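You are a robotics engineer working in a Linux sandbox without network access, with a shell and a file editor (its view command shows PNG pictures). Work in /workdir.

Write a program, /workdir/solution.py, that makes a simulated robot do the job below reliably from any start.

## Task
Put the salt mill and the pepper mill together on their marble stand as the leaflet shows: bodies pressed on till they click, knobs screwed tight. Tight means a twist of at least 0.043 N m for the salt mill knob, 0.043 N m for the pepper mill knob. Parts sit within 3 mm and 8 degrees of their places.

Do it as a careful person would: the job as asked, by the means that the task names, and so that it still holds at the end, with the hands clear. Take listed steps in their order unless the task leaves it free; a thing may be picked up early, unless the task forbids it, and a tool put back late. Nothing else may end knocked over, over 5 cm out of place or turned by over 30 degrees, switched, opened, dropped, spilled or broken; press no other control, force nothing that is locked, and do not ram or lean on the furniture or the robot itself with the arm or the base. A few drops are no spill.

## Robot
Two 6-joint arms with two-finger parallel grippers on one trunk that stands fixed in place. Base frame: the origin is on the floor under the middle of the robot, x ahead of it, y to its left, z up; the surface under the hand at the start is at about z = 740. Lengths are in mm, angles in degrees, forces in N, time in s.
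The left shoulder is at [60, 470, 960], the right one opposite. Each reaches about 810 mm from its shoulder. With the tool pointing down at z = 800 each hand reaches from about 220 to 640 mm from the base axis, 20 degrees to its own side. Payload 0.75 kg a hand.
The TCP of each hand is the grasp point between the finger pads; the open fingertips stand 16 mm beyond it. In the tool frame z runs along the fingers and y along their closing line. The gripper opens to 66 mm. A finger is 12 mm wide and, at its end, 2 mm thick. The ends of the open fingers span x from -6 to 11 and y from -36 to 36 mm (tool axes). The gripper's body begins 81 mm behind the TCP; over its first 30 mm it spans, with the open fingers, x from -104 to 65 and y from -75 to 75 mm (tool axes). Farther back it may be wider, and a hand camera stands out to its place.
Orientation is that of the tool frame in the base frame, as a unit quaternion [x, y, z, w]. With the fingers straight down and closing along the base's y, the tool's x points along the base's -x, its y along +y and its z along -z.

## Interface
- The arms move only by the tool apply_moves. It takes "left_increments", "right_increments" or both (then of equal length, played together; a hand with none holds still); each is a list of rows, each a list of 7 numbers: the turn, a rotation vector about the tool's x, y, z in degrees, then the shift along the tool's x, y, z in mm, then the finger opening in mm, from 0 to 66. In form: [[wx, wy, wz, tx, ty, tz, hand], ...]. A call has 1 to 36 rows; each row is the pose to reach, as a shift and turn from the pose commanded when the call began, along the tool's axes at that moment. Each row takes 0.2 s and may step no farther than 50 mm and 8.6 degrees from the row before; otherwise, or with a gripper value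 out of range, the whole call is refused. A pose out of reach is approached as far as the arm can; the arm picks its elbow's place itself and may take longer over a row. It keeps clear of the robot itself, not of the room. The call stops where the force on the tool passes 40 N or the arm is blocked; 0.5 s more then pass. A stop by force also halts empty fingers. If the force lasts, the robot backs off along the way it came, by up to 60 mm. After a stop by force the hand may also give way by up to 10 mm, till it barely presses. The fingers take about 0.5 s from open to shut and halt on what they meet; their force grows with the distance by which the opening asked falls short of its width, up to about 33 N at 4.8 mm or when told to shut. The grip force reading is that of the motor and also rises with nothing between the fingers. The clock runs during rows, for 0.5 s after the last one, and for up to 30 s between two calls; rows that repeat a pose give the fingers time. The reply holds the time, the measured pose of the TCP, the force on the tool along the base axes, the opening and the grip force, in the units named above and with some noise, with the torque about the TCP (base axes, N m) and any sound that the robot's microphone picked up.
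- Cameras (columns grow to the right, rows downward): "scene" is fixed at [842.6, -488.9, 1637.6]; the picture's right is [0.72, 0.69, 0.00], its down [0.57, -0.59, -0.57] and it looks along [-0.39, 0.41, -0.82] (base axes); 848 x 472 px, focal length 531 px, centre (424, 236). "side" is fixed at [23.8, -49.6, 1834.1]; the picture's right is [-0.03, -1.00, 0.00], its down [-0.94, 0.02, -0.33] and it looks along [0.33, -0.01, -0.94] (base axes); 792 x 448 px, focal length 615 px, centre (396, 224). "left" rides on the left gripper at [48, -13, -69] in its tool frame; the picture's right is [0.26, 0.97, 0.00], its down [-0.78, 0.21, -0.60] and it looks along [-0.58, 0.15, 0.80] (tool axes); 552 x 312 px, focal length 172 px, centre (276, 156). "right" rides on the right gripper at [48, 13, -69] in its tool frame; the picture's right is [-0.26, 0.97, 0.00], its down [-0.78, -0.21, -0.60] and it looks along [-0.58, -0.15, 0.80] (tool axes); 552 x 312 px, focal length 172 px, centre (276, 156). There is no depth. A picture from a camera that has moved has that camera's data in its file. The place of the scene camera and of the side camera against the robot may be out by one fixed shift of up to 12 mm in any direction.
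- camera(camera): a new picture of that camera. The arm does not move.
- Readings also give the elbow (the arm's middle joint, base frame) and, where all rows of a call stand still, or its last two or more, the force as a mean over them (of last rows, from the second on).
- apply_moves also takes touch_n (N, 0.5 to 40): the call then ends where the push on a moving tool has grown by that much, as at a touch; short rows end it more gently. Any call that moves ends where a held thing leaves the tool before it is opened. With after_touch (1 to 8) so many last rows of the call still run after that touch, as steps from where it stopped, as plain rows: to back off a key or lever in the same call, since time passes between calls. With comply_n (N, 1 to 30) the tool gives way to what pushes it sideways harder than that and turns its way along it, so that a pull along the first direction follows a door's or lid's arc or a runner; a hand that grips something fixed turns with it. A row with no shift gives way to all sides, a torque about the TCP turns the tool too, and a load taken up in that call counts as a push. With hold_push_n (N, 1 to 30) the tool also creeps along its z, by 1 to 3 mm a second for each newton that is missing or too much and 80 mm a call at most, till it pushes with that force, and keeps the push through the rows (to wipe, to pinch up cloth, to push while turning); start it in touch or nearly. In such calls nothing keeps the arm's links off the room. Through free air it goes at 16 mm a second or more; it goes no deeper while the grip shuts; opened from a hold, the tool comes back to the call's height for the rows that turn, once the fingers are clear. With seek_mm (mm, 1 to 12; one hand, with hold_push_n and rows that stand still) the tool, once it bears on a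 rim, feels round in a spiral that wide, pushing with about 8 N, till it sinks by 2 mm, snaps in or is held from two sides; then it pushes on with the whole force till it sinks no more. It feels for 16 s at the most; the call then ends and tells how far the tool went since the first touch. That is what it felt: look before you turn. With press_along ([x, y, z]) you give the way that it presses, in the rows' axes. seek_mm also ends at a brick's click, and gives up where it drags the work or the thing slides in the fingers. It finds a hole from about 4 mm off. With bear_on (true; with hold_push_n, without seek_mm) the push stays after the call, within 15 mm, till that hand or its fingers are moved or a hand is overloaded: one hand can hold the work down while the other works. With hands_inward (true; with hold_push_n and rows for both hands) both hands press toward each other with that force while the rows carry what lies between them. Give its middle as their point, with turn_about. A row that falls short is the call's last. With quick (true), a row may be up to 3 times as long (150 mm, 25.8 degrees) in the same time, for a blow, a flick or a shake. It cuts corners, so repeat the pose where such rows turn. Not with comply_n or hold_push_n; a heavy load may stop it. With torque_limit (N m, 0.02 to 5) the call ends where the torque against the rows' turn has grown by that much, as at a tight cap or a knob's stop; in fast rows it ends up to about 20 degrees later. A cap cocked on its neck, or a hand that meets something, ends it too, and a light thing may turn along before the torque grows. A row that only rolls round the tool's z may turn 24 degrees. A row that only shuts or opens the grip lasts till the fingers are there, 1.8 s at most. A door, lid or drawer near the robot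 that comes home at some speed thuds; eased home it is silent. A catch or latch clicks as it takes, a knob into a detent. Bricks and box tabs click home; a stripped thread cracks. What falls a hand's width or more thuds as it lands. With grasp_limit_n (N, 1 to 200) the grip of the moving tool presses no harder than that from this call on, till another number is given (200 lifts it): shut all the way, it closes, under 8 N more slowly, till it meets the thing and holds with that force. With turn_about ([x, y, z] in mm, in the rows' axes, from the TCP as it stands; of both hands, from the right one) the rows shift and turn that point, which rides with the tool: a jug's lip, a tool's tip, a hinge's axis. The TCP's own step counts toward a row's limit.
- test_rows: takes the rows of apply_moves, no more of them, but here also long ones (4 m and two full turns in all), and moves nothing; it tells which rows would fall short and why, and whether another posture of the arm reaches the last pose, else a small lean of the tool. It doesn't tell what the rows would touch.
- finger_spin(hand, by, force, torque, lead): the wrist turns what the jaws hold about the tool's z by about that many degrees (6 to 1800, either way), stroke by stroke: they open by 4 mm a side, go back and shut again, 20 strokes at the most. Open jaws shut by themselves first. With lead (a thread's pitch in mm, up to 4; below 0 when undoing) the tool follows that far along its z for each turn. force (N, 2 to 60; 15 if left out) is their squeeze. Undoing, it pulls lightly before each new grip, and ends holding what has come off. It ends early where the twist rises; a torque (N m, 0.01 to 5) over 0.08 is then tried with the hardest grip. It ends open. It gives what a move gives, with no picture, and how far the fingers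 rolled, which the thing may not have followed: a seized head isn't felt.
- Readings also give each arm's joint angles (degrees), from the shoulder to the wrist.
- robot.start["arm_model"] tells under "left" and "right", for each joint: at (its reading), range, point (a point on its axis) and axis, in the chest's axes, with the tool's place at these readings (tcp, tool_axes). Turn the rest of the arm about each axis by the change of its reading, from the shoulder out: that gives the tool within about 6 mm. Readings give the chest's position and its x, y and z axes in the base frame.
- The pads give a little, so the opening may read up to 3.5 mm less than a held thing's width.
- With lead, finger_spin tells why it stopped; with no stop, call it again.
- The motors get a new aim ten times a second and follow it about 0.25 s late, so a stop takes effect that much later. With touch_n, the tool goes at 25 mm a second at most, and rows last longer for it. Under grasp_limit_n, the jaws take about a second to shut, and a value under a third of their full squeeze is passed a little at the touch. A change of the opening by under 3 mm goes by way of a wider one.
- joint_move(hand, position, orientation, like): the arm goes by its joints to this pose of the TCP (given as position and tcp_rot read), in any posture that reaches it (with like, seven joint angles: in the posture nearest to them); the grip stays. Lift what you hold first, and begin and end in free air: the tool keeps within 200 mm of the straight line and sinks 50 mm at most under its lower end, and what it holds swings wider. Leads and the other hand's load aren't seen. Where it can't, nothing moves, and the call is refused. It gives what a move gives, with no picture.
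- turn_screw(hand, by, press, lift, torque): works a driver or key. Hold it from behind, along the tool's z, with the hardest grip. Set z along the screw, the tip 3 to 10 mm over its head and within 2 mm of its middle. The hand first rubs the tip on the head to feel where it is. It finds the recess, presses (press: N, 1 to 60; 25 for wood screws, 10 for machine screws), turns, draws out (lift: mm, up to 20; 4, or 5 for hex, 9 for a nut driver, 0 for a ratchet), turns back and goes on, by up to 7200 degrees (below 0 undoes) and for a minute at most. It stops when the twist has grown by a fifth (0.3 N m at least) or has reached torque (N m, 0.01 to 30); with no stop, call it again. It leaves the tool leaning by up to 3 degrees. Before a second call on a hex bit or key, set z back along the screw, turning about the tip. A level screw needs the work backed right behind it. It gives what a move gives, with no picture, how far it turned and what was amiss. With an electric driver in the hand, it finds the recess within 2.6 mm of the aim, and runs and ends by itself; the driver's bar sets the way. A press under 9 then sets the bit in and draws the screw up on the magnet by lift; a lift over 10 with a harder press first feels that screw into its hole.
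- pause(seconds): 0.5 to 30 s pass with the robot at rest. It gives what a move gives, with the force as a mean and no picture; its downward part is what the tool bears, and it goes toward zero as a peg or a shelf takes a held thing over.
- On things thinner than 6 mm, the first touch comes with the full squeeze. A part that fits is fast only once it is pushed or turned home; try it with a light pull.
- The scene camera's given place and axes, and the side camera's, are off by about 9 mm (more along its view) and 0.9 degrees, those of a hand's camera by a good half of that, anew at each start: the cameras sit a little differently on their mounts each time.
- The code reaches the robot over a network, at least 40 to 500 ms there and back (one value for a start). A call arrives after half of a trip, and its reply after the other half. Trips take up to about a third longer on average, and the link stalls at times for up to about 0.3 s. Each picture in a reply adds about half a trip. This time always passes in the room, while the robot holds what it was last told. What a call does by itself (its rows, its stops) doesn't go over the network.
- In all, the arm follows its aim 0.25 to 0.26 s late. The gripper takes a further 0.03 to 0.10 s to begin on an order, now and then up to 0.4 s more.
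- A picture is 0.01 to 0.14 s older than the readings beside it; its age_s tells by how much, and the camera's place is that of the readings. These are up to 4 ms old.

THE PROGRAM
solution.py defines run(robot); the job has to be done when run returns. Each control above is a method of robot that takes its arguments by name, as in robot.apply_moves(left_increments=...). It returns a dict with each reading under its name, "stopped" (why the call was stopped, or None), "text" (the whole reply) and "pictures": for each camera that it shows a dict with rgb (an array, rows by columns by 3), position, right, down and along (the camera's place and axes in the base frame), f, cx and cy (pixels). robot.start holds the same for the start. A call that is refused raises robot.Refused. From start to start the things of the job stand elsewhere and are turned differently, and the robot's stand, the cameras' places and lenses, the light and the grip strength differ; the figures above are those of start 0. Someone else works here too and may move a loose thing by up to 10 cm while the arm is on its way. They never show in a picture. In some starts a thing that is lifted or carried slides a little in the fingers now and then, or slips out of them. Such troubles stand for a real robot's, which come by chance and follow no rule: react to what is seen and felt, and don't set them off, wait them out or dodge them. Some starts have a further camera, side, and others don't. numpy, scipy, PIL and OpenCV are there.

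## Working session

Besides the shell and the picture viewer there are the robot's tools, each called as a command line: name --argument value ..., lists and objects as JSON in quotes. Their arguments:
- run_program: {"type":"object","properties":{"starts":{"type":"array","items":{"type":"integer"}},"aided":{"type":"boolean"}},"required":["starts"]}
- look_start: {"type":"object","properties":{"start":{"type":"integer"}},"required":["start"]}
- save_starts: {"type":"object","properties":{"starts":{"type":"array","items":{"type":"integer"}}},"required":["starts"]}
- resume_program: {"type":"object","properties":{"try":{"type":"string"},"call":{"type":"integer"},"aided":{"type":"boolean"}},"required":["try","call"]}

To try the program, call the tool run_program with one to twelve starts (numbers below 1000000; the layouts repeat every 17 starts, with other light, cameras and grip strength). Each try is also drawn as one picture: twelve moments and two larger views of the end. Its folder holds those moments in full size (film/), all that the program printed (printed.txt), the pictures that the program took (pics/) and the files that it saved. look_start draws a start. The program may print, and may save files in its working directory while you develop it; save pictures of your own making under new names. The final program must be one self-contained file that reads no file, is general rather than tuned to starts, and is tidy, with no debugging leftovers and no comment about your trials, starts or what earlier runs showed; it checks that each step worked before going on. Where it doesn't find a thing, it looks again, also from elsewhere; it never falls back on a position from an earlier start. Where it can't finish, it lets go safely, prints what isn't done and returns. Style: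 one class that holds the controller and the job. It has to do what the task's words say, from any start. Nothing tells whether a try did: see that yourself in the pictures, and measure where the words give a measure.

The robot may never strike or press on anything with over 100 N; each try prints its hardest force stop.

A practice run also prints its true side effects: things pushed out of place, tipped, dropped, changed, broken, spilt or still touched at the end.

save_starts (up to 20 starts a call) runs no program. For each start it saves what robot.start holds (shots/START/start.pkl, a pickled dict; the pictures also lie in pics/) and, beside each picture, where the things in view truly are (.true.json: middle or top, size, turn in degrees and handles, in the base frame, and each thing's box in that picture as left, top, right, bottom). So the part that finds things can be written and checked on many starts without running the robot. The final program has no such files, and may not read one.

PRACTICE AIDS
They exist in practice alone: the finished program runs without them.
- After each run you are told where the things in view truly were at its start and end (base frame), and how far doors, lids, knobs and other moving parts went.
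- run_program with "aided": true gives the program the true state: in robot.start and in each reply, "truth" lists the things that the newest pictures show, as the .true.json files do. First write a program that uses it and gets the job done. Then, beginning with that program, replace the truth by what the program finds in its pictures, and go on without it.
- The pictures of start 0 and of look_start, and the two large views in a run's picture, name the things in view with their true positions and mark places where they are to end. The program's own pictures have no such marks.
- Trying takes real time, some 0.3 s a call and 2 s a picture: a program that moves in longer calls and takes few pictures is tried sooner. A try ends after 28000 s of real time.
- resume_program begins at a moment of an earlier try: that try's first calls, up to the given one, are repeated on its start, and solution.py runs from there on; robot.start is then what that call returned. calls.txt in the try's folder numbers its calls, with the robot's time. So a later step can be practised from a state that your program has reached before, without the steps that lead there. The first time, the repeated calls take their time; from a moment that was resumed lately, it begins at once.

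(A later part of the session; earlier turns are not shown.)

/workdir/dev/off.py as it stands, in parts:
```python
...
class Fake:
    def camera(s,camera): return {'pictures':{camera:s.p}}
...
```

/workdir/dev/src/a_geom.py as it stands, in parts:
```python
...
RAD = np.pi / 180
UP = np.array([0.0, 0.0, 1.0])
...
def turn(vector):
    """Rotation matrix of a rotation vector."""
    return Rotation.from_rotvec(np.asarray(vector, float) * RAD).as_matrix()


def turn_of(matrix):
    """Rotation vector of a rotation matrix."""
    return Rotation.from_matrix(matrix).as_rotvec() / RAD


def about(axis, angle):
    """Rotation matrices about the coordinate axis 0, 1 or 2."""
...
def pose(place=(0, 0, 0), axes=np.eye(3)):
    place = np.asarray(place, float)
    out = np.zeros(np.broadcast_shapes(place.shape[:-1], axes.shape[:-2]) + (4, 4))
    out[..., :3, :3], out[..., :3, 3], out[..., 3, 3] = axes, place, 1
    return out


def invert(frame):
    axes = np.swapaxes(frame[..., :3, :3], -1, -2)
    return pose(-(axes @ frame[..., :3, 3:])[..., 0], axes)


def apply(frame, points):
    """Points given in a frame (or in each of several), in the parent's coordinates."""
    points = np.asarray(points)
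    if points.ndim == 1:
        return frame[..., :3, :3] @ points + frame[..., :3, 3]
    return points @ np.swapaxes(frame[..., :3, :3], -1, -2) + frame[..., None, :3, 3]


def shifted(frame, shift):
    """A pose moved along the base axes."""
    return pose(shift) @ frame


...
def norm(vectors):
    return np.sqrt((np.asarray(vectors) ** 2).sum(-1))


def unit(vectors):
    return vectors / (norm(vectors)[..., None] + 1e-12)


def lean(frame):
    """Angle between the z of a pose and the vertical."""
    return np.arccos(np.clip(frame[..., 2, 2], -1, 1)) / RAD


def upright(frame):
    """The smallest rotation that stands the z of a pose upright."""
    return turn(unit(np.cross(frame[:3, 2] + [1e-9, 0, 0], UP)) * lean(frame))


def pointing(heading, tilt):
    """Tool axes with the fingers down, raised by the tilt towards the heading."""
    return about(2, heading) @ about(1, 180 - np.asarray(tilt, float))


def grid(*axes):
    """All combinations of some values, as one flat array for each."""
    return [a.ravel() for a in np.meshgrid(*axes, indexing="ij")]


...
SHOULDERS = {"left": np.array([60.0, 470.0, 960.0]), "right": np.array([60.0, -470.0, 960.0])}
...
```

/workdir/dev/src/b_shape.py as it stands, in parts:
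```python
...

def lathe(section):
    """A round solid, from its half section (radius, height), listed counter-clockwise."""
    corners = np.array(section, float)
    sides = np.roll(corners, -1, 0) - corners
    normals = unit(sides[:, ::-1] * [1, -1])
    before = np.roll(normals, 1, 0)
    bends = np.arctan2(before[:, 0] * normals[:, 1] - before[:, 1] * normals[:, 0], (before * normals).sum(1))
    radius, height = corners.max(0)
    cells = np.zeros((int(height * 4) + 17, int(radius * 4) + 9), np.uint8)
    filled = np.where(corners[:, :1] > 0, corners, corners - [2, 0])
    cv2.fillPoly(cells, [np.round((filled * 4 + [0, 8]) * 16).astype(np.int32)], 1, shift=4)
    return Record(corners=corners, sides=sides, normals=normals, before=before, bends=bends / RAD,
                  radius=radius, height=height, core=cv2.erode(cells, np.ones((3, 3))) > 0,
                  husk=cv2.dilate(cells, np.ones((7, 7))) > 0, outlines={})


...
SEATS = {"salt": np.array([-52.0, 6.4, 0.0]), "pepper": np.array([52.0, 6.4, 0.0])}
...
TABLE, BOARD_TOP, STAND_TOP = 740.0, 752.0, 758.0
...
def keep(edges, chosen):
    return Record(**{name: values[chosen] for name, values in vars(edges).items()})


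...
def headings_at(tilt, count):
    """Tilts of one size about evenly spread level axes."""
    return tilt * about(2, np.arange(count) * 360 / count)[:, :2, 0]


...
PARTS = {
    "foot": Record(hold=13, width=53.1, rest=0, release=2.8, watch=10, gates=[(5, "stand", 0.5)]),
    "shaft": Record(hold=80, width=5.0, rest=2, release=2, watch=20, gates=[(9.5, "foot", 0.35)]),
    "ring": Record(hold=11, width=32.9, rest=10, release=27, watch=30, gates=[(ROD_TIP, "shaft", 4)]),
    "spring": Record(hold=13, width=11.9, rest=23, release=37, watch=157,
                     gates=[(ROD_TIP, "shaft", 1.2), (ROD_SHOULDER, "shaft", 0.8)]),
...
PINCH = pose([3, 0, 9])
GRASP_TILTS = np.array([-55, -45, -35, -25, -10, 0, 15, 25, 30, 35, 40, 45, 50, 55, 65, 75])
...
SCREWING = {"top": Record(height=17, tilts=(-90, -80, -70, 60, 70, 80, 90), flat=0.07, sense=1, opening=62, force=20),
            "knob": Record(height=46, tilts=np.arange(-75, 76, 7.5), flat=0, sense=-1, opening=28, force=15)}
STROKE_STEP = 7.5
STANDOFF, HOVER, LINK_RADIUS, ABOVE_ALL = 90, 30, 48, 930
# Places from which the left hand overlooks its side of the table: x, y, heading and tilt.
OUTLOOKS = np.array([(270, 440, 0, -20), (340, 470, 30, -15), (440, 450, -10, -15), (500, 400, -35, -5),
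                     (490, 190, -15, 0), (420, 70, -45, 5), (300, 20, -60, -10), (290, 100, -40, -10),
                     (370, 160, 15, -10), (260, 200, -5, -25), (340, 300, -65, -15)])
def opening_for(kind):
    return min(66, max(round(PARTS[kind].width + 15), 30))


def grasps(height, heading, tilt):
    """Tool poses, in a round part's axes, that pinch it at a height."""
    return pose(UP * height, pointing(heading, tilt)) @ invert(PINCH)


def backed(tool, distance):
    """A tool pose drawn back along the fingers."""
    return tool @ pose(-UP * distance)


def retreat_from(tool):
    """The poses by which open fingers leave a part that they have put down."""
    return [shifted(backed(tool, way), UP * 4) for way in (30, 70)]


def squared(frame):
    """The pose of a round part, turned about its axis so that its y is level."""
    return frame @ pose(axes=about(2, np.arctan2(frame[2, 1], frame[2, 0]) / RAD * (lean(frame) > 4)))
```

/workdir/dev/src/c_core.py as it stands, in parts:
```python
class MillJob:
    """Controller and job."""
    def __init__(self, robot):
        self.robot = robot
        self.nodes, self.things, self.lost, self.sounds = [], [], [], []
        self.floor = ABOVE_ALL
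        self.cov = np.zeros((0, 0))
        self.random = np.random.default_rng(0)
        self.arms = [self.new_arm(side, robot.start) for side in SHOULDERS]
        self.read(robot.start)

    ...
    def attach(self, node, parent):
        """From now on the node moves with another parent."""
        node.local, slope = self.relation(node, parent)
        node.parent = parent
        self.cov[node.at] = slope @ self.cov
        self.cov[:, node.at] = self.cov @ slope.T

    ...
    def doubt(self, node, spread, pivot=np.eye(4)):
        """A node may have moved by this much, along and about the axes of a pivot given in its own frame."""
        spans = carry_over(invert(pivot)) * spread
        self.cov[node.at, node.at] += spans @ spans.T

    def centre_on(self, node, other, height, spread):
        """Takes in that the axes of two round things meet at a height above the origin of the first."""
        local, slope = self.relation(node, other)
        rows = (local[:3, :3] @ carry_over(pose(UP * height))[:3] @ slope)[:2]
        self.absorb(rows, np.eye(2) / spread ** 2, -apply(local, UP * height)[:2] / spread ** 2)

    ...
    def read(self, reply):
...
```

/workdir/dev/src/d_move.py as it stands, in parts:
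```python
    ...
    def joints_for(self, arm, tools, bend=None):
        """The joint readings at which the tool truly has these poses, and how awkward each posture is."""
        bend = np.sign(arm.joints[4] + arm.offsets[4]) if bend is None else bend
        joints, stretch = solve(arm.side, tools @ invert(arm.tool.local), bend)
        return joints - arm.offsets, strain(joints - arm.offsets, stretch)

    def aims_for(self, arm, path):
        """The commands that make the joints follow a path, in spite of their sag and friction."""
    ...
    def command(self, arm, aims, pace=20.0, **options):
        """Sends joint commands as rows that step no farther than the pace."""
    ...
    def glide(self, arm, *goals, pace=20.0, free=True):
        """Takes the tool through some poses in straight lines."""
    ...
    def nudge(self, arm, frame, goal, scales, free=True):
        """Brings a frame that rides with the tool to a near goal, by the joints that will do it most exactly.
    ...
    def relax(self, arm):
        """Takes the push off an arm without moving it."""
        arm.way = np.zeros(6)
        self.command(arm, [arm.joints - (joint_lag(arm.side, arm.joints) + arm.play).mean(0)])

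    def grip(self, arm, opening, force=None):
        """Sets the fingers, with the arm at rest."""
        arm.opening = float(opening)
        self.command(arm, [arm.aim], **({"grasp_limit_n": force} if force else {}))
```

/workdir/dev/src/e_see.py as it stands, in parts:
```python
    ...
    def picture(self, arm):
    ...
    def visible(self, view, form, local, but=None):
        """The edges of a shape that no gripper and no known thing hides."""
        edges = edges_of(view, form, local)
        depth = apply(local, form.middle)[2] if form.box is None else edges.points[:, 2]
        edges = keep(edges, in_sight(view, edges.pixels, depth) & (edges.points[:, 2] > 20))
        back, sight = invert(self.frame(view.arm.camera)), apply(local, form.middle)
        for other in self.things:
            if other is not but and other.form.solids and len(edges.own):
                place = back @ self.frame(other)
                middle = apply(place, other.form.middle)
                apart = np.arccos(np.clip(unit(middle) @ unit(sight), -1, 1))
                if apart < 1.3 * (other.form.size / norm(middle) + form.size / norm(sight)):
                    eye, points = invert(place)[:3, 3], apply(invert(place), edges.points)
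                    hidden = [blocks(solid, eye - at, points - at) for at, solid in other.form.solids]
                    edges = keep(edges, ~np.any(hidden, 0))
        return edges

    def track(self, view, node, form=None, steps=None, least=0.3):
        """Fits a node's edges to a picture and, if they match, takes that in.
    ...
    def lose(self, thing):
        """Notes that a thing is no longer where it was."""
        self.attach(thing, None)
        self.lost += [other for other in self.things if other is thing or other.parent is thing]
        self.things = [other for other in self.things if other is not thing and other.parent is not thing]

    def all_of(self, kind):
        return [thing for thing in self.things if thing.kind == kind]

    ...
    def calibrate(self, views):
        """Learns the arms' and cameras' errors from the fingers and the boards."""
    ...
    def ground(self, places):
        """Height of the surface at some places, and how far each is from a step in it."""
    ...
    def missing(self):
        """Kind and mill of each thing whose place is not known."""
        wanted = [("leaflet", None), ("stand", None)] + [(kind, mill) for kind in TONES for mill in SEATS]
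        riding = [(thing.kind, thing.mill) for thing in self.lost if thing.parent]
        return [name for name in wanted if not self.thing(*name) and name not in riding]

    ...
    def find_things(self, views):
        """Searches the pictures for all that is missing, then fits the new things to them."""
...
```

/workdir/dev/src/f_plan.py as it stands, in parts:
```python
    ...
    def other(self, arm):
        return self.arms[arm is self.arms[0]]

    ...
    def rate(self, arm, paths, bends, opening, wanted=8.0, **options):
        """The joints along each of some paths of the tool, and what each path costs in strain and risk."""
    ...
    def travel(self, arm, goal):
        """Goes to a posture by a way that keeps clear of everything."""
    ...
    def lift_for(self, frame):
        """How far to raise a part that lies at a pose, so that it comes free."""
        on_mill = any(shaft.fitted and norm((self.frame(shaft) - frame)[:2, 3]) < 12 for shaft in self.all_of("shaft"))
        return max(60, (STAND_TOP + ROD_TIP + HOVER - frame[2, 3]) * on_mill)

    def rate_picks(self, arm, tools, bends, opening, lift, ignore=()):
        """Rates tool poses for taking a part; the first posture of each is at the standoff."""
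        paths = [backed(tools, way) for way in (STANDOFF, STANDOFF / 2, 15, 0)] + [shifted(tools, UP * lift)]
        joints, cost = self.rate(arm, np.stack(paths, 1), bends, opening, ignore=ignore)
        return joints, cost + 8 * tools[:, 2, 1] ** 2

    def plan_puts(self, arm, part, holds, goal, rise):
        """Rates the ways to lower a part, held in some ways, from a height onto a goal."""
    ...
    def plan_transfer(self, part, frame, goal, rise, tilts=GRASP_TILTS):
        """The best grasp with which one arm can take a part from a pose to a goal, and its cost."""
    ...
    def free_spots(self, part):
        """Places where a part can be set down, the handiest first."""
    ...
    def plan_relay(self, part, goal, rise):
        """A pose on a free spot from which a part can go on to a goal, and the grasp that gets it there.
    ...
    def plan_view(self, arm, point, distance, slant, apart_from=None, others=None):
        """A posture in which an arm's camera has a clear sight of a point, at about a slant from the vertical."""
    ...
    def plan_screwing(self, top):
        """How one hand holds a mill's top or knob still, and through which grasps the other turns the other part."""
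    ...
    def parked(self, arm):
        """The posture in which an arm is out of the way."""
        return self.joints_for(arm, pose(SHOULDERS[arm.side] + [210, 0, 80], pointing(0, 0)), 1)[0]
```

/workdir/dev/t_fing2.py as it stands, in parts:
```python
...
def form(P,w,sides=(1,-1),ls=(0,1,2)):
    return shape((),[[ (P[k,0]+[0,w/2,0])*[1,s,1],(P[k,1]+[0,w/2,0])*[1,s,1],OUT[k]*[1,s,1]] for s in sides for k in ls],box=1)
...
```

```bash
cd /workdir/dev; cat > src/g_job.py <<'E'
    # ------------------------------------------------------------ taking stock

    def withdraw(self, arm):
        """Takes a hand out from among the things, by the way that was planned for it."""
        way, arm.way_out = arm.way_out, []
        if way:
            self.relax(arm)
            if not arm.held and arm.opening < arm.span:
                self.grip(arm, arm.span)
            self.glide(arm, *way, pace=12.0, free=False)

    def park(self, *arms):
        for arm in arms:
            self.withdraw(arm)
        for arm in arms:
            if np.abs(arm.joints - self.parked(arm)).max() > 6:
                self.travel(arm, self.parked(arm))

    def survey(self, jitter=0.0, near=None):
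        """Pictures of the table, or of what lies near some places, by the free hands and from above everything."""
        self.park(*self.arms)
        self.floor, views = ABOVE_ALL, []
        try:
            for arm, mirror in zip(self.arms, (1, -1)):
                outlooks = OUTLOOKS + jitter * self.random.uniform(-1, 1, OUTLOOKS.shape) * [25, 40, 20, 5]
                for x, y, heading, tilt in outlooks * [1, mirror, mirror, 1]:
                    joints, awkward = self.joints_for(arm, pose([x, y, ABOVE_ALL + 35], pointing(heading, tilt)), 1)
                    wanted = near is None or norm(near - [x + 40, y]).min() < 260
                    if wanted and np.isfinite(awkward) and not arm.held:
                        self.grip(arm, 66)
                        self.travel(arm, joints)
                        views.append(self.picture(arm))
                self.park(arm)
        finally:
            self.floor = TABLE
        return views

    def close_looks(self, part):
        """Pictures of a part from two sides."""
        point, views = apply(self.frame(part), part.form.middle), []
        for arm in sorted(self.arms, key=lambda arm: norm(SHOULDERS[arm.side] - point)):
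            while len(views) < 2 and not arm.held:
                joints = self.plan_view(arm, point, 110, 40, views[0].camera[:3, 3] if views else None)
                if joints is None:
                    break
                self.travel(arm, joints)
                views.append(self.picture(arm))
            self.park(arm)
        return views

    def identify(self, views):
        """Finds the missing things in some pictures; parts that are not plain to see there get a closer look."""
        doubtful = [part for part in self.find_things(views) if part.merit < 0.33 or lean(self.frame(part)) > 5]
        for part in doubtful:
            views += self.close_looks(part)
        for part in doubtful:
            self.lose(part)
        if doubtful:
            self.find_things(views)

    def search(self):
        """Looks for what is missing: around where it was, then over the whole table from new places."""
        places = [self.frame(thing)[:2, 3] for thing in self.lost if not thing.parent]
        for near in [np.array(places)] * bool(places) + [None, None]:
            views = self.survey(near is None, near) if self.missing() else []
            if views:
                self.identify(views)
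        self.given_up = self.missing()

    def take_stock(self):
        views = self.survey()
        if not self.all_of("board"):
            self.calibrate(views)
        self.identify(views)

    def locate(self, kind, mill):
        """A part that is needed now, with the stand and all other things in their known places."""
        needed = {(kind, mill), ("stand", None)}
        if set(self.missing()) - (set(self.given_up) - needed):
            self.search()
        for kind, mill in needed:
            if not self.thing(kind, mill):
                raise RuntimeError(f"the {kind} is not to be found")
        return self.thing(*(needed - {("stand", None)}).pop())

    # ------------------------------------------------------------ picking

    def around(self, place, reach):
        """The loose parts near a place."""
        return [thing for thing in self.things if thing.kind in PARTS and not thing.parent
                and norm((self.frame(thing)[:3, 3] - place)[:2]) < reach]

    def confirm(self, arm, part):
        """Looks at a part and at its neighbours; fails if one of them has gone."""
        view, place = self.picture(arm), self.frame(part)[:3, 3]
        for thing in [part] + [other for other in self.around(place, 160) if other is not part]:
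            match = self.track(view, thing)
            if match is not None and match < (PRESENT if thing is part else GONE):
                self.lose(thing)
                raise RuntimeError(f"the {thing.kind} is not where it was")

    def reach(self, arm, part, hold, opening, *others):
        """Brings open fingers round a part, in a pose given in the part's axes, looking on the way."""
        arm.span, arm.way_out = opening, [self.frame(arm.tool)]
        for way in (30, 5):
            self.glide(arm, backed(self.frame(part) @ hold, way), pace=12.0)
            view = self.picture(arm)
            matches = [self.track(view, thing) for thing in (part, *others)]
            if matches[0] is not None and matches[0] < GONE and not part.fitted:
                self.lose(part)
                raise RuntimeError(f"the {part.kind} is not where it was")
        self.settle(arm, self.frame(part) @ hold)

    def settle(self, arm, goal):
        """Brings the fingertips to a near pose."""
        for _ in range(4):
            tool = self.frame(arm.tool)
            if norm((goal - tool)[:3, 3]) > 0.7 or norm(turn_of(goal[:3, :3] @ tool[:3, :3].T)) > 1.5:
                self.nudge(arm, tool, goal, (0.4, 0.5, 1, 1))

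    def pinch(self, arm, kind, force):
        """Shuts the fingers; fails unless they meet something as wide as that part."""
        self.grip(arm, 0, force)
        if abs(arm.width - PARTS[kind].width) > 4:
            raise RuntimeError(f"the fingers have missed the {kind}")

    def loosen(self, part, slack):
        """A held part may have slid or swivelled between the pads by about this much."""
        self.doubt(part, slack * np.array([1, 0.2, 1, 0.5, 1.5, 0.5]), invert(part.local) @ PINCH)

    def pick(self, part, plan):
        """Takes a part up."""
        arm, frame, height = plan.arm, self.frame(part), PARTS[part.kind].hold
        self.grip(arm, plan.opening)
        self.travel(arm, plan.joints)
        on_edge = self.ground(frame[None, :3, 3])[1][0] < part.form.radius + 3
        self.doubt(part, [1.5] * 3 + [1 + 9 * on_edge] * 2 + [0], pose(part.form.middle))
        self.confirm(arm, part)
        frame = self.frame(part)
        lift, bend = self.lift_for(frame), np.sign(arm.joints[4:5])
        if self.rate_picks(arm, frame[None] @ plan.hold, bend, plan.opening, lift)[1][0] > plan.pick_cost + 6:
            raise RuntimeError(f"the {part.kind} has to be taken another way")
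        self.reach(arm, part, plan.hold, plan.opening)
        self.pinch(arm, part.kind, GRIP_FORCE)
        self.attach(part, arm.tool)
        arm.held, part.fitted = part, False
        axis, pinched = part.local[:3, 2], apply(part.local, UP * height)
        axes = turn(np.cross(axis, unit(axis * [1, 0, 1])) / RAD) @ part.local[:3, :3]
        part.local = pose(pinched * [1, 0, 1] - height * axes[:, 2], axes)
        arm.way_out = [shifted(self.frame(arm.tool), UP * way) for way in (8, lift)]
        self.withdraw(arm)
        self.loosen(part, 2.0)
        self.track(self.picture(arm), part)

    # ------------------------------------------------------------ putting

    def plan_put(self, arm, goal, rise):
        """The postures by which a hand can lower what it holds onto a goal, and then leave it."""
        puts = self.plan_puts(arm, arm.held, invert(arm.held.local)[None], goal, rise)
        if not np.isfinite(puts.cost.min()):
            raise RuntimeError(f"the {arm.held.kind} cannot be put down as it is held")
        return puts.joints[puts.cost.argmin()]

    def let_go(self, arm, parent=None):
        """Opens the fingers and leaves the part that they held."""
        part, arm.held = arm.held, None
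        self.attach(part, parent)
        arm.span, arm.way_out = opening_for(part.kind), retreat_from(self.frame(arm.tool))
        self.withdraw(arm)

    def set_down(self, arm, goal):
        """Puts what a hand holds in a resting pose on a free spot."""
        part = arm.held
        self.travel(arm, self.plan_put(arm, goal, HOVER)[0])
        self.loosen(part, 1.5)
        self.track(self.picture(arm), part)
        frame = self.frame(part)
        goal = pose(goal[:3, 3], turn(np.cross(frame[:3, 2], goal[:3, 2]) / RAD) @ frame[:3, :3])
        arm.way_out = [self.frame(arm.tool)]
        self.glide(arm, shifted(goal, 6 * UP) @ invert(part.local), pace=10.0)
        for height in (2, -2.5):
            self.nudge(arm, self.frame(part), shifted(goal, height * UP), (1, 0.5, 1, 3), free=False)
        self.let_go(arm)
        self.doubt(part, [1.5] * 3 + [2, 2, 0])
        self.confirm(arm, part)

    def relay(self, part, goal, rise):
        """Moves a part to a free spot from which it can be taken to a goal."""
        plan, stop = self.plan_relay(part, goal, rise)
        self.pick(part, plan)
        self.set_down(plan.arm, stop)
        self.park(*self.arms)

    def on_axis(self, mill, guide, height):
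        """The point of a mill's axis at a height above the stand, going by the stand or by one of the parts."""
        if guide == "stand":
            return apply(self.frame(self.thing(guide)), SEATS[mill] + UP * height)
        if not self.thing(guide, mill):
            raise RuntimeError(f"the {guide} is not in its place")
        return apply(self.frame(self.thing(guide, mill)), UP * (height - PARTS[guide].rest))

    def destination(self, part):
        """Where the fingers let a part go, and how far above that its way down begins."""
        spec = PARTS[part.kind]
        return pose(self.on_axis(part.mill, "stand", spec.release)), spec.gates[0][0] + HOVER - spec.release

    def offset(self, part, guide):
        """How far a part's bottom is beside its mill's axis, and how high above the stand."""
        bottom = self.frame(part)[:3, 3]
        height = bottom[2] - self.on_axis(part.mill, guide, 0)[2]
        return (bottom - self.on_axis(part.mill, guide, height))[:2], height

    def watch(self, arms, part, slack=0.3):
        """Looks at a part and at what stands of its mill; gives each thing's best match."""
        if part.parent in [arm.tool for arm in self.arms]:
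            self.loosen(part, slack)
        things = [self.thing("stand")] + [thing for thing in self.things if thing.mill == part.mill and thing.fitted]
        things += [] if part.fitted else [part]
        matches = {}
        for arm in arms:
            view = self.picture(arm)
            for thing in things:
                match = self.track(view, thing)
                if match is not None:
                    matches[thing.kind] = max(match, matches.get(thing.kind, 0))
        return matches

    def steer(self, arm, part, guide, height, aside=(0, 0), free=True):
        """Takes a held part, upright, to a near height on its mill's axis."""
        frame = self.frame(part)
        goal = pose(self.on_axis(part.mill, guide, height) + [*aside, 0], upright(frame) @ frame[:3, :3])
        self.nudge(arm, frame, goal, (0.3, 0.8, 0.7, 3), free)

    def descend(self, arm, part, guide, bottom, step, aside=(0, 0), free=True):
        """Lowers a held part along its mill's axis, unless it is held up on the way."""
        start = self.offset(part, guide)[1]
        for height in np.linspace(start, bottom, int(abs(start - bottom) / step) + 2)[1:]:
            self.steer(arm, part, guide, height, aside, free)
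            if self.offset(part, guide)[1] > height + 5:
                return

    def align(self, arms, part, guide, height, slack, aside):
        """Corrects a held part's place above a gate until the pictures show it within the slack."""
        self.steer(arms[0], part, guide, height, aside)
        for _ in range(7):
            self.watch(arms, part)
            beside, now = self.offset(part, guide)
            if norm(beside - aside) < slack and abs(now - height) < 2 and lean(self.frame(part)) < 1 + slack:
                return
            self.steer(arms[0], part, guide, np.clip(now, height - 0.5, height + 1), aside)

    def thread(self, arms, part, gate, guide, slack):
        """Gets a held part through a gate: lines it up, pushes lightly and, if it sits on the rim, tries beside."""
        arm, release = arms[0], PARTS[part.kind].release
        for aside in slack * np.r_[np.zeros((2, 2)), headings_at(1.5, 5), headings_at(3, 7)]:
            self.align(arms, part, guide, gate + 2.5, slack, aside)
            self.descend(arm, part, guide, max(gate - 7, release - 2.5), 4.5, aside, free=False)
            self.watch(arms, part, 0.8)
            if self.offset(part, guide)[1] < max(gate - 3, release + 2.2):
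                return
            self.steer(arm, part, guide, gate + 5, aside, free=False)
        raise RuntimeError(f"the {part.kind} does not go on")

    def twist_home(self, arm, top):
        """Turns a held top to and fro, pushing lightly, until its square hole drops over the shaft."""
        rest, tool, angles = PARTS["top"].rest, self.frame(arm.tool), np.arange(-90, 91, 7.5)
        pivot = pose(self.frame(top)[:3, 3])
        tools = pivot @ pose(axes=about(2, angles)) @ invert(pivot) @ tool
        paths, bends = np.stack([tools, shifted(tools, -14 * UP)], 1), np.full(len(angles), np.sign(arm.joints[4]))
        cost = self.rate(arm, paths, bends, opening_for("top"), ignore=[top])[1]
        blocked = np.r_[-97.5, angles[(cost > cost[12] + 8) & (angles != 0)], 97.5]
        near, far = sorted([blocked[blocked < 0].max() + 7.5, blocked[blocked > 0].min() - 7.5], key=abs)
        near *= abs(far) < 90
        for start, end in ((0, near), (near, far)):
            for angle in np.linspace(start, end, round(abs(end - start) / 7.5) + 1)[1:]:
                height = self.offset(top, "shaft")[1]
                if height < rest + 10:
                    return
                turned = about(2, angle) @ tool[:3, :3] @ top.local[:3, :3]
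                goal = pose(self.on_axis(top.mill, "shaft", height - 4), turned)
                self.command(arm, self.aims_for(arm, [self.joints_for(arm, goal @ invert(top.local))[0]]))

    def clicked(self):
        return self.sounds[-1:] == ["snap"]

    def press(self, arm, part):
        """Pushes a held part down, harder and harder, until the body under it clicks."""
        tool = self.frame(arm.tool)
        for depth in (4, 7, 10, 14, 18, 23):
            if not self.clicked():
                self.glide(arm, shifted(tool, -depth * UP), free=False)
        if not self.clicked():
            raise RuntimeError(f"the {part.mill} body does not click")

    def insert(self, arm, part):
        """Puts a held part on its mill, with the other hand looking on from the side."""
        spec, watcher, stand = PARTS[part.kind], self.other(arm), self.thing("stand")
        path = self.plan_put(arm, *self.destination(part))
        self.travel(arm, path[0])
        point, eye = self.on_axis(part.mill, "stand", spec.watch), self.frame(arm.camera)[:3, 3]
        joints, arms = self.plan_view(watcher, point, 110, 60, eye, path), [arm]
        if joints is not None:
            self.grip(watcher, 66)
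            self.travel(watcher, joints)
            arms.append(watcher)
        matches = self.watch(arms, part, 1.5)
        if max(matches.get(kind, 0) for kind in ("stand", "foot", "shaft")) < GONE:
            self.lose(stand)
            raise RuntimeError("the stand is not where it was")
        self.steer(arm, part, spec.gates[0][1], spec.gates[0][0] + 18)
        self.watch(arms, part, 0.8)
        arm.way_out = [self.frame(arm.tool)]
        if part.kind == "body":
            self.sounds = ["pop"]
        for gate, guide, slack in spec.gates:
            self.descend(arm, part, guide if gate < 20 else "shaft", gate + 8, 15, free=gate == spec.gates[0][0])
            self.thread(arms, part, gate, guide, slack)
        if part.kind == "top":
            self.descend(arm, part, guide, spec.release + 6, 4, free=False)
            self.twist_home(arm, part)
        if self.offset(part, guide)[1] > spec.release + 2.2:
            self.descend(arm, part, guide, spec.release - 1, 7 if part.kind == "top" else 15, free=False)
        if self.sounds[-1:] == ["pop"] and part.kind != "knob":
            self.press(arm, part)
        self.let_go(arm, stand)
        self.inspect(arms, part, guide)

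    def inspect(self, arms, part, guide):
        """Checks by the pictures that a part has come to rest in its place."""
        spec, frame = PARTS[part.kind], self.frame(part)
        fall = max(self.offset(part, guide)[1] - spec.rest, 0)
        frame = shifted(frame, -fall * UP)
        part.local = invert(self.frame(part.parent)) @ frame
        self.doubt(part, [1, 1, 0.7 + 0.4 * fall, 2, 2, 0])
        for _ in range(2):
            match = self.watch(arms, part).get(part.kind)
        beside, height = self.offset(part, "stand" if part.kind == "foot" else "foot")
        if match is not None and match < GONE:
            self.lose(part)
            raise RuntimeError(f"the {part.kind} has not stayed on the mill")
        if norm(beside) > 2 + 0.015 * height or abs(height - spec.rest) > 2.5 or lean(self.frame(part)) > 5:
            self.attach(part, None)
            raise RuntimeError(f"the {part.kind} does not sit right")
        part.fitted = True
        if part.kind == "top":
            self.centre_on(part, self.thing("shaft", part.mill), part.form.height, 0.4)

    def fit(self, kind, mill):
        """One of the leaflet's steps, for one mill."""
        for relays_left in (2, 1, 0):
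            part = self.locate(kind, mill)
            goal, rise = self.destination(part)
            plan = self.plan_transfer(part, self.frame(part), goal, rise)
            if plan.cost < AWKWARD or np.isfinite(plan.cost) and not relays_left:
                break
            self.relay(part, goal, rise)
        else:
            raise RuntimeError(f"the {kind} cannot be gripped")
        self.pick(part, plan)
        self.insert(plan.arm, part)

    def hemmed_in(self):
        """The parts that no hand could get at when their turn comes, with the mills built so far."""
        parts = [self.thing(kind, mill) for kind in PARTS for mill in SEATS]
        parts = [(part, part.local) for part in parts if part and not part.parent]
        found = []
        for part, frame in parts:
            if min(norm((frame[:3, 3] - self.on_axis(mill, "stand", 0))[:2]) for mill in SEATS) < 190:
                heading, tilt, bend = grid(np.arange(0, 360, 15), GRASP_TILTS, (1, -1))
                tools = squared(frame) @ grasps(PARTS[part.kind].hold, heading, tilt)
                costs = [self.rate_picks(arm, tools, bend, opening_for(part.kind), 60)[1].min() for arm in self.arms]
                found += [part] * bool(min(costs) > 9 and part.kind not in ("foot", "shaft"))
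            part.local = pose(self.on_axis(part.mill, "stand", PARTS[part.kind].rest))
        for part, frame in parts:
            part.local = frame
        return found

    def make_room(self, kind, mill):
        part = self.locate(kind, mill)
        self.relay(part, *self.destination(part))

    # ------------------------------------------------------------ screwing

    def tighten(self, mill):
        """Screws a knob down in strokes against the mill's top, until it has stopped sinking and resists."""
        top, knob = self.thing("top", mill), self.thing("knob", mill)
        plan = self.plan_screwing(top)
        still, moving = plan.hands
        for hand in plan.hands:
            self.grip(hand.arm, SCREWING[hand.kind].opening)
            self.travel(hand.arm, hand.joints)
            self.watch([hand.arm], knob)
            self.reach(hand.arm, top, hand.hold, SCREWING[hand.kind].opening, knob)
            if hand is still:
                self.pinch(hand.arm, hand.kind, SCREWING[hand.kind].force)
                self.relax(hand.arm)
        arm, spec, sweep = moving.arm, SCREWING[moving.kind], STROKE_STEP * (len(plan.stroke) - 1) / 360
        turns, seated = 0, 0
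        while seated < 1.5:
            if turns > 14:
                raise RuntimeError(f"the {mill} knob does not go down")
            tools = self.frame(top) @ plan.stroke
            self.settle(arm, tools[0])
            self.pinch(arm, moving.kind, spec.force)
            arm.way_out = [backed(self.frame(arm.tool), 70)]
            self.glide(arm, *shifted(tools[1:], -UP * (moving.kind == "knob")), free=False)
            self.twists = arm.moment[2], still.arm.moment[2]
            self.grip(arm, spec.opening)
            self.glide(arm, *tools[-2::-1])
            self.doubt(knob, [0.1, 0.1, 0.5, 0.2, 0.2, 0])
            self.watch(self.arms, knob)
            gap = apply(invert(self.frame(top)), self.frame(knob)[:3, 3])[2] - top.form.height
            self.gap = gap
            turns += sweep
            seated += sweep * (turns > 6 and gap < 1.2)
        self.withdraw(arm)
        if self.sounds[-1:] == ["pop"]:
            self.press(still.arm, top)

    # ------------------------------------------------------------ the job

    def tidy_up(self):
        """Gets the hands empty and out of the way."""
        self.park(*self.arms)
        for arm in self.arms:
            for spot in itertools.islice(self.free_spots(arm.held), 6) if arm.held else ():
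                try:
                    self.set_down(arm, pose(spot))
                except RuntimeError as trouble:
                    print(f"Setting down: {trouble}.")
                self.park(arm)
                if not arm.held:
                    break

    def persist(self, name, step, *arguments, attempts=6):
        """Does a step, beginning it anew whenever it fails; tells whether it was done."""
        for _ in range(attempts):
            try:
                self.tidy_up()
                step(*arguments)
                return True
            except (RuntimeError, self.robot.Refused) as trouble:
                print(f"{name}: {trouble}.")
        return False

    def run(self):
        steps = [(f"{mill} {kind}", self.fit, kind, mill) for kind in PARTS for mill in SEATS]
        for mill, place in zip(SEATS, (len(steps) - 1, len(steps) + 1)):
            steps.insert(place, (f"{mill} knob's tightening", self.tighten, mill))
        undone, stuck = [], set()
        if not self.persist("Looking round", self.take_stock, attempts=3):
            stuck = set(SEATS)
        elif self.thing("stand"):
            for part in self.hemmed_in():
                self.persist("Making room", self.make_room, part.kind, part.mill, attempts=3)
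        for step in steps:
            if step[-1] in stuck or not self.persist(*step):
                stuck.add(step[-1])
                undone.append(step[0])
        self.persist("Clearing the hands", self.tidy_up, attempts=3)
        print("Not done: " + ", ".join(undone) + "." if undone else "Both mills are together, their knobs tight.")


def run(robot):
    MillJob(robot).run()
E
python - <<'E'
p='/workdir/dev/src/b_shape.py'; s=open(p).read()
s=s.replace("STROKE_STEP = 7.5\n","STROKE_STEP, GRIP_FORCE, AWKWARD = 7.5, 25, 25\n# A thing is taken to be there from one match of its edges on, and to be gone below another.\nPRESENT, GONE = 0.25, 0.1\n")
s=s.replace('''def lathe(section):''','''def lathe(section):''')
open(p,'w').write(s)
p='/workdir/dev/src/c_core.py'; s=open(p).read()
s=s.replace("self.nodes, self.things, self.lost, self.sounds = [], [], [], []","self.nodes, self.things, self.lost, self.given_up, self.sounds = [], [], [], [], []")
open(p,'w').write(s)
p='/workdir/dev/src/d_move.py'; s=open(p).read()
s=s.replace('''        arm.opening = float(opening)
        self.command(arm, [arm.aim], **({"grasp_limit_n": force} if force else {}))''','''        if opening != arm.opening:
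            arm.opening = float(opening)
            self.command(arm, [arm.aim], **({"grasp_limit_n": force} if force else {}))''')
open(p,'w').write(s)
p='/workdir/dev/src/e_see.py'; s=open(p).read()
s=s.replace('''        for other in self.things:
            if other is not but and other.form.solids and len(edges.own):
                place = back @ self.frame(other)
''','''        for other in self.things:
            place = back @ self.frame(other)
            if other is not but and other.kind in ("board", "stand"):
                eye, points = invert(place)[:3, 3], apply(invert(place), edges.points)
                level = points + (eye - points) * (points[:, 2:] / (points[:, 2:] - eye[2]))
                over = [(np.abs(some[:, :2]) < other.form.box[1, :2]).all(1) for some in (points, level)]
                edges = keep(edges, over[0] | ~over[1] | (points[:, 2] > 0))
            if other is not but and other.form.solids and len(edges.own):
''')
open(p,'w').write(s)
E
grep -n "Record" src/a_geom.py | head -3
```

```text
12:from types import SimpleNamespace as Record
139:    return Record(tool=pose(wrist + HAND * axes[..., 2], axes), elbow=middle, wrist=wrist,
```

run_program --starts '[0]' --aided true

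```text
start 0: the program ran to its end; ended at 696 s after 869 calls; force stops 0; side effects: none; picture: runs/030_start0/film.png
truly, at the start (base frame, mm): marble mill stand middle [482.0, -81.0, 751.0], turned 13.0 degrees; salt mill foot middle [362.0, 270.0, 761.0], turned 146.0 degrees; salt mill shaft middle [536.0, 223.0, 831.0], turned -90.0 degrees; salt burr ring middle [330.0, 41.0, 749.0], turned 53.0 degrees; mill spring middle [417.0, 208.0, 763.0], turned -153.0 degrees; mill bush middle [499.0, 65.0, 748.0], turned -45.0 degrees; salt mill top middle [410.0, 405.0, 757.0], turned -112.0 degrees; pepper mill foot middle [325.0, -133.0, 749.0], turned -13.0 degrees; pepper mill shaft middle [536.0, -313.0, 831.0], turned -90.0 degrees; pepper burr ring middle [357.0, -275.0, 761.0], turned 36.0 degrees; mill spring middle [533.0, -465.0, 751.0], turned -47.0 degrees; mill bush middle [451.0, -399.0, 760.0], turned 152.0 degrees; pepper mill top middle [561.0, -228.0, 769.0], turned -18.0 degrees; salt mill body middle [575.0, 394.0, 790.0], turned -20.0 degrees; salt mill knob middle [474.0, 193.0, 762.0], turned 158.0 degrees; pepper mill body middle [456.0, -493.0, 790.0], turned -56.0 degrees
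truly, at the end (base frame, mm): marble mill stand middle [482.0, -82.0, 751.0], turned 12.0 degrees; salt mill foot middle [430.0, -87.0, 767.0], turned -127.0 degrees; salt mill shaft middle [431.0, -88.0, 837.0], turned -61.0 degrees; salt burr ring middle [330.0, 41.0, 749.0], turned 53.0 degrees; mill spring middle [417.0, 208.0, 763.0], turned -153.0 degrees; mill bush middle [499.0, 65.0, 748.0], turned -45.0 degrees; salt mill top middle [410.0, 405.0, 757.0], turned -112.0 degrees; pepper mill foot middle [532.0, -64.0, 767.0], turned 94.0 degrees; pepper mill shaft middle [375.0, 205.0, 755.0], turned -66.0 degrees; pepper burr ring middle [357.0, -275.0, 761.0], turned 35.0 degrees; mill spring middle [533.0, -465.0, 751.0], turned -47.0 degrees; mill bush middle [450.0, -399.0, 760.0], turned 152.0 degrees; pepper mill top middle [561.0, -229.0, 769.0], turned -18.0 degrees; salt mill body middle [575.0, 394.0, 790.0], turned -20.0 degrees; salt mill knob middle [474.0, 193.0, 762.0], turned 158.0 degrees; pepper mill body middle [456.0, -493.0, 790.0], turned -56.0 degrees
peppershaft: the shaft does not go on.
Setting down: the shaft cannot be put down as it is held.
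Setting down: the shaft is not where it was.
peppershaft: the shaft is not where it was.
```

```bash
cd /workdir/runs/030_start0; wc trace.txt; cut -c1-260 trace.txt | head -90
```

```text
  261  3768 28998 trace.txt
   2 take_stock [t4 r2 c0]
  70  identify [t57 r45 c2]
  70   found Ssha0.30 Psha0.30 Sfoo0.46 Pfoo0.42 Ptop0.48 Stop0.20 Sbus0.34 Pbus0.28 Pbod0.47 Sbod0.42 Skno0.31 Pkno0.27 Prin0.44 Srin0.43 Sspr0.35 Pspr0.24 missing []
  70   close_looks Sshaft 
  70     . view
  72     . view
  75   close_looks Pshaft 
  75     . view
  77     . view
  80   close_looks Stop 
  80     . view
  82     . view
  85   close_looks Pbush 
  85     . view
  87     . view
  90   close_looks Sknob 
  90     . view
  92     . view
  95   close_looks Pknob 
  95     . view
  97     . view
 103   close_looks Pspring 
 103     . view
 105     . view
 109   lose Sshaft 
 109   lose Pshaft 
 109   lose Stop 
 109   lose Pbush 
 109   lose Sknob 
 109   lose Pknob 
 109   lose Pspring 
 109   found Ssha0.33 Psha0.35 Stop0.11 Pbus0.33 Pkno0.39 Skno0.29 Pspr0.27 missing []
 109 fit foot salt [t143 r130 c43]
 109   . plan l t35 o66 c1.4
 109  pick Sfoot [t143 r132 c44]
 120    . l:Sfoo0.65 l:Sspr0.51 l:Skno0.40 l:Sfoo0.49 l:Sfoo0.50 w52.9
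 123   . l:Sfoo0.57
 123  insert left Sfoot [t171 r145 c44]
 126    . view
 129    . l:stan0.29 l:Sfoo0.50 r:stan0.38 r:Sfoo0.35 => [-1.53  2.79] h30.9 l0.7 T[428 -83 797]/0 
 132    . >23.0:25.4(2.3,F3) l:stan0.26 l:Sfoo0.49 r:stan0.37 r:Sfoo0.43 => [ 0.18 -1.39] h25.4 l0.5 T[430 -87 791]/1 
 133   . >13.0:17.5(2.6,F4)
 133   thread Sfoot 5 stand 0.50 
 136     . >7.5:10.3(2.7,F3) l:stan0.23 l:Sfoo0.52 r:stan0.38 r:Sfoo0.47 => [ 1.01 -0.34] h9.9 l0.7 T[431 -86 775]/1 
 139     . >8.5:6.1(0.4,F2) l:stan0.20 l:Sfoo0.47 r:stan0.40 r:Sfoo0.44 => [-0.84  1.24] h5.8 l0.4 T[430 -84 771]/1 
 142     . >7.0:5.6(0.6,F3) l:stan0.25 l:Sfoo0.44 r:stan0.42 r:Sfoo0.45 => [-0.71  0.23] h5.4 l0.3 T[430 -85 770]/1 
 145     . >7.0:6.0(2.1,F2) l:stan0.19 l:Sfoo0.47 r:stan0.42 r:Sfoo0.46 => [-2.22 -0.47] h5.7 l0.7 T[428 -86 771]/1 
 148     . >7.0:6.4(0.9,F3) l:stan0.22 l:Sfoo0.42 r:stan0.41 r:Sfoo0.44 => [-0.65 -0.02] h5.6 l0.7 T[430 -85 771]/1 
 151     . >7.0:7.2(2.1,F4) l:stan0.28 l:Sfoo0.51 r:stan0.42 r:Sfoo0.52 => [ 0.6  -0.93] h6.9 l1.3 T[432 -86 772]/2 
 154     . >7.0:7.6(3.0,F4) l:stan0.25 l:Sfoo0.52 r:stan0.40 r:Sfoo0.46 => [ 1.02 -1.36] h7.1 l1.5 T[432 -86 772]/2 
 159     . >7.1:6.0(2.4,F5) >3.2:5.4(1.4,F4) >0.3:4.4(1.7,F6) l:stan0.24 l:Sfoo0.42 r:stan0.42 r:Sfoo0.43 => [-0.64 -0.64] h4.2 l1.0 T[430 -86 769]/2 
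 162   inspect Sfoot stand 
 164     . l:stan0.30 l:Sfoo0.63 r:stan0.42 r:Sfoo0.34 => [0.18 0.14] h1.0 l0.4 T[430 -86 767]/0 
 166     . l:stan0.35 l:Sfoo0.58 r:stan0.41 r:Sfoo0.35 => [0.3 0.1] h1.0 l0.4 T[430 -86 767]/0 
 168 fit foot pepper [t204 r180 c47]
 168   . plan r t-25 o66 c0.6
 168  pick Pfoot [t204 r182 c48]
 179    . r:Pfoo0.53 r:Pfoo0.67 r:Pfoo0.63 w53.1
 182   . r:Pfoo0.59
 182  insert right Pfoot [t219 r192 c49]
 184    . view
 189    . r:stan0.39 r:Pfoo0.56 l:stan0.25 l:Pfoo0.34 => [2.88 1.56] h38.3 l0.9 T[534 -62 804]/1 
 192    . >23.0:26.5(3.6,F4) r:stan0.43 r:Pfoo0.56 l:stan0.23 l:Pfoo0.41 => [1.33 2.16] h26.7 l0.4 T[533 -61 793]/0 
 193   . >13.0:14.5(1.1,F2)
 193   thread Pfoot 5 stand 0.50 
 196     . >7.5:8.1(0.7,F4) r:stan0.43 r:Pfoo0.51 l:stan0.26 l:Pfoo0.36 => [-0.15 -0.91] h8.2 l1.1 T[531 -64 774]/1 
 199     . >8.2:8.8(1.2,F3) r:stan0.46 r:Pfoo0.54 l:stan0.33 l:Pfoo0.36 => [ 0.72 -0.29] h8.5 l0.5 T[532 -64 774]/1 
 202     . >8.5:8.5(1.4,F4) r:stan0.46 r:Pfoo0.54 l:stan0.33 l:Pfoo0.35 => [ 0.84 -0.16] h8.5 l0.4 T[532 -64 774]/1 
 205     . >8.5:8.6(2.1,F4) r:stan0.44 r:Pfoo0.53 l:stan0.34 l:Pfoo0.36 => [1.25 0.49] h8.8 l0.2 T[533 -63 775]/1 
 208     . >8.5:7.9(1.9,F3) r:stan0.45 r:Pfoo0.53 l:stan0.35 l:Pfoo0.40 => [1.14 0.6 ] h8.0 l0.4 T[533 -63 774]/1 
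 211     . >8.0:7.9(1.9,F2) r:stan0.46 r:Pfoo0.53 l:stan0.35 l:Pfoo0.37 => [1.1  0.57] h7.9 l0.4 T[533 -63 774]/1 
 214     . >7.9:7.7(1.7,F2) r:stan0.45 r:Pfoo0.53 l:stan0.34 l:Pfoo0.34 => [0.98 0.46] h7.6 l0.4 T[533 -63 774]/1 
 219     . >7.6:7.6(1.6,F2) >3.9:3.7(1.1,F3) >0.3:1.5(1.7,F6) r:stan0.39 r:Pfoo0.49 l:stan0.34 l:Pfoo0.44 => [-0.18  0.53] h1.4 l0.7 T[532 -63 767]/1 
 222   inspect Pfoot stand 
 224     . r:stan0.33 r:Pfoo0.55 l:stan0.32 l:Pfoo0.32 => [-0.62 -0.23] h1.5 l1.3 T[532 -64 767]/0 
 226     . r:stan0.35 r:Pfoo0.54 l:stan0.34 l:Pfoo0.30 => [-0.61 -0.1 ] h1.6 l1.1 T[532 -64 767]/0 
 229 fit shaft salt [t255 r230 c52]
 229   . plan l t35 o30 c0.3
 229  pick Sshaft [t255 r233 c53]
 241    . l:Ssha0.33 l:Sspr0.66 l:Skno0.61 l:Ssha0.38 l:Ssha0.37 w4.9
 244   . l:Ssha0.17
 244  insert left Sshaft [t271 r244 c54]
 246    . view
 249    . l:stan0.44 l:Sfoo0.37 l:Ssha0.17 r:stan0.34 r:Sfoo0.44 r:Ssha0.14 => [ 2.65 -0.47] h38.9 l0.7 T[432 -87 875]/3 
 252    . >27.5:30.4(3.9,F1) l:stan0.39 l:Sfoo0.37 l:Ssha0.25 r:stan0.36 r:Sfoo0.45 r:Ssha0.23 => [3.29 0.07] h29.6 l0.5 T[434 -87 867]/2 T[431 -86 767]/0
 253   . >17.5:25.8(7.4,F4)
 253   thread Sshaft 9.50 foot 0.30 
 256     . >12.0:8.8(1.8,F1) l:stan0.42 l:Sfoo0.37 l:Ssha0.23 r:stan0.37 r:Sfoo0.45 r:Ssha0.30 => [-0.29  2.28] h8.6 l1.2 T[432 -86 845]/1 T[431 -86 767]/0
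 259     . >11.5:8.9(1.0,F3) l:stan0.42 l:Sfoo0.42 l:Ssha0.24 r:stan0.37 r:Sfoo0.47 r:Ssha0.28 => [-1.11  1.7 ] h8.4 l1.3 T[431 -86 845]/1 T[431 -86 767]/0
 262     . >11.5:8.4(1.2,F3) l:stan0.44 l:Sfoo0.42 l:Ssha0.18 r:stan0.37 r:Sfoo0.48 r:Ssha0.27 => [-1.38  1.81] h8.1 l1.4 T[431 -86 845]/1 T[431 -86 767]/0
```

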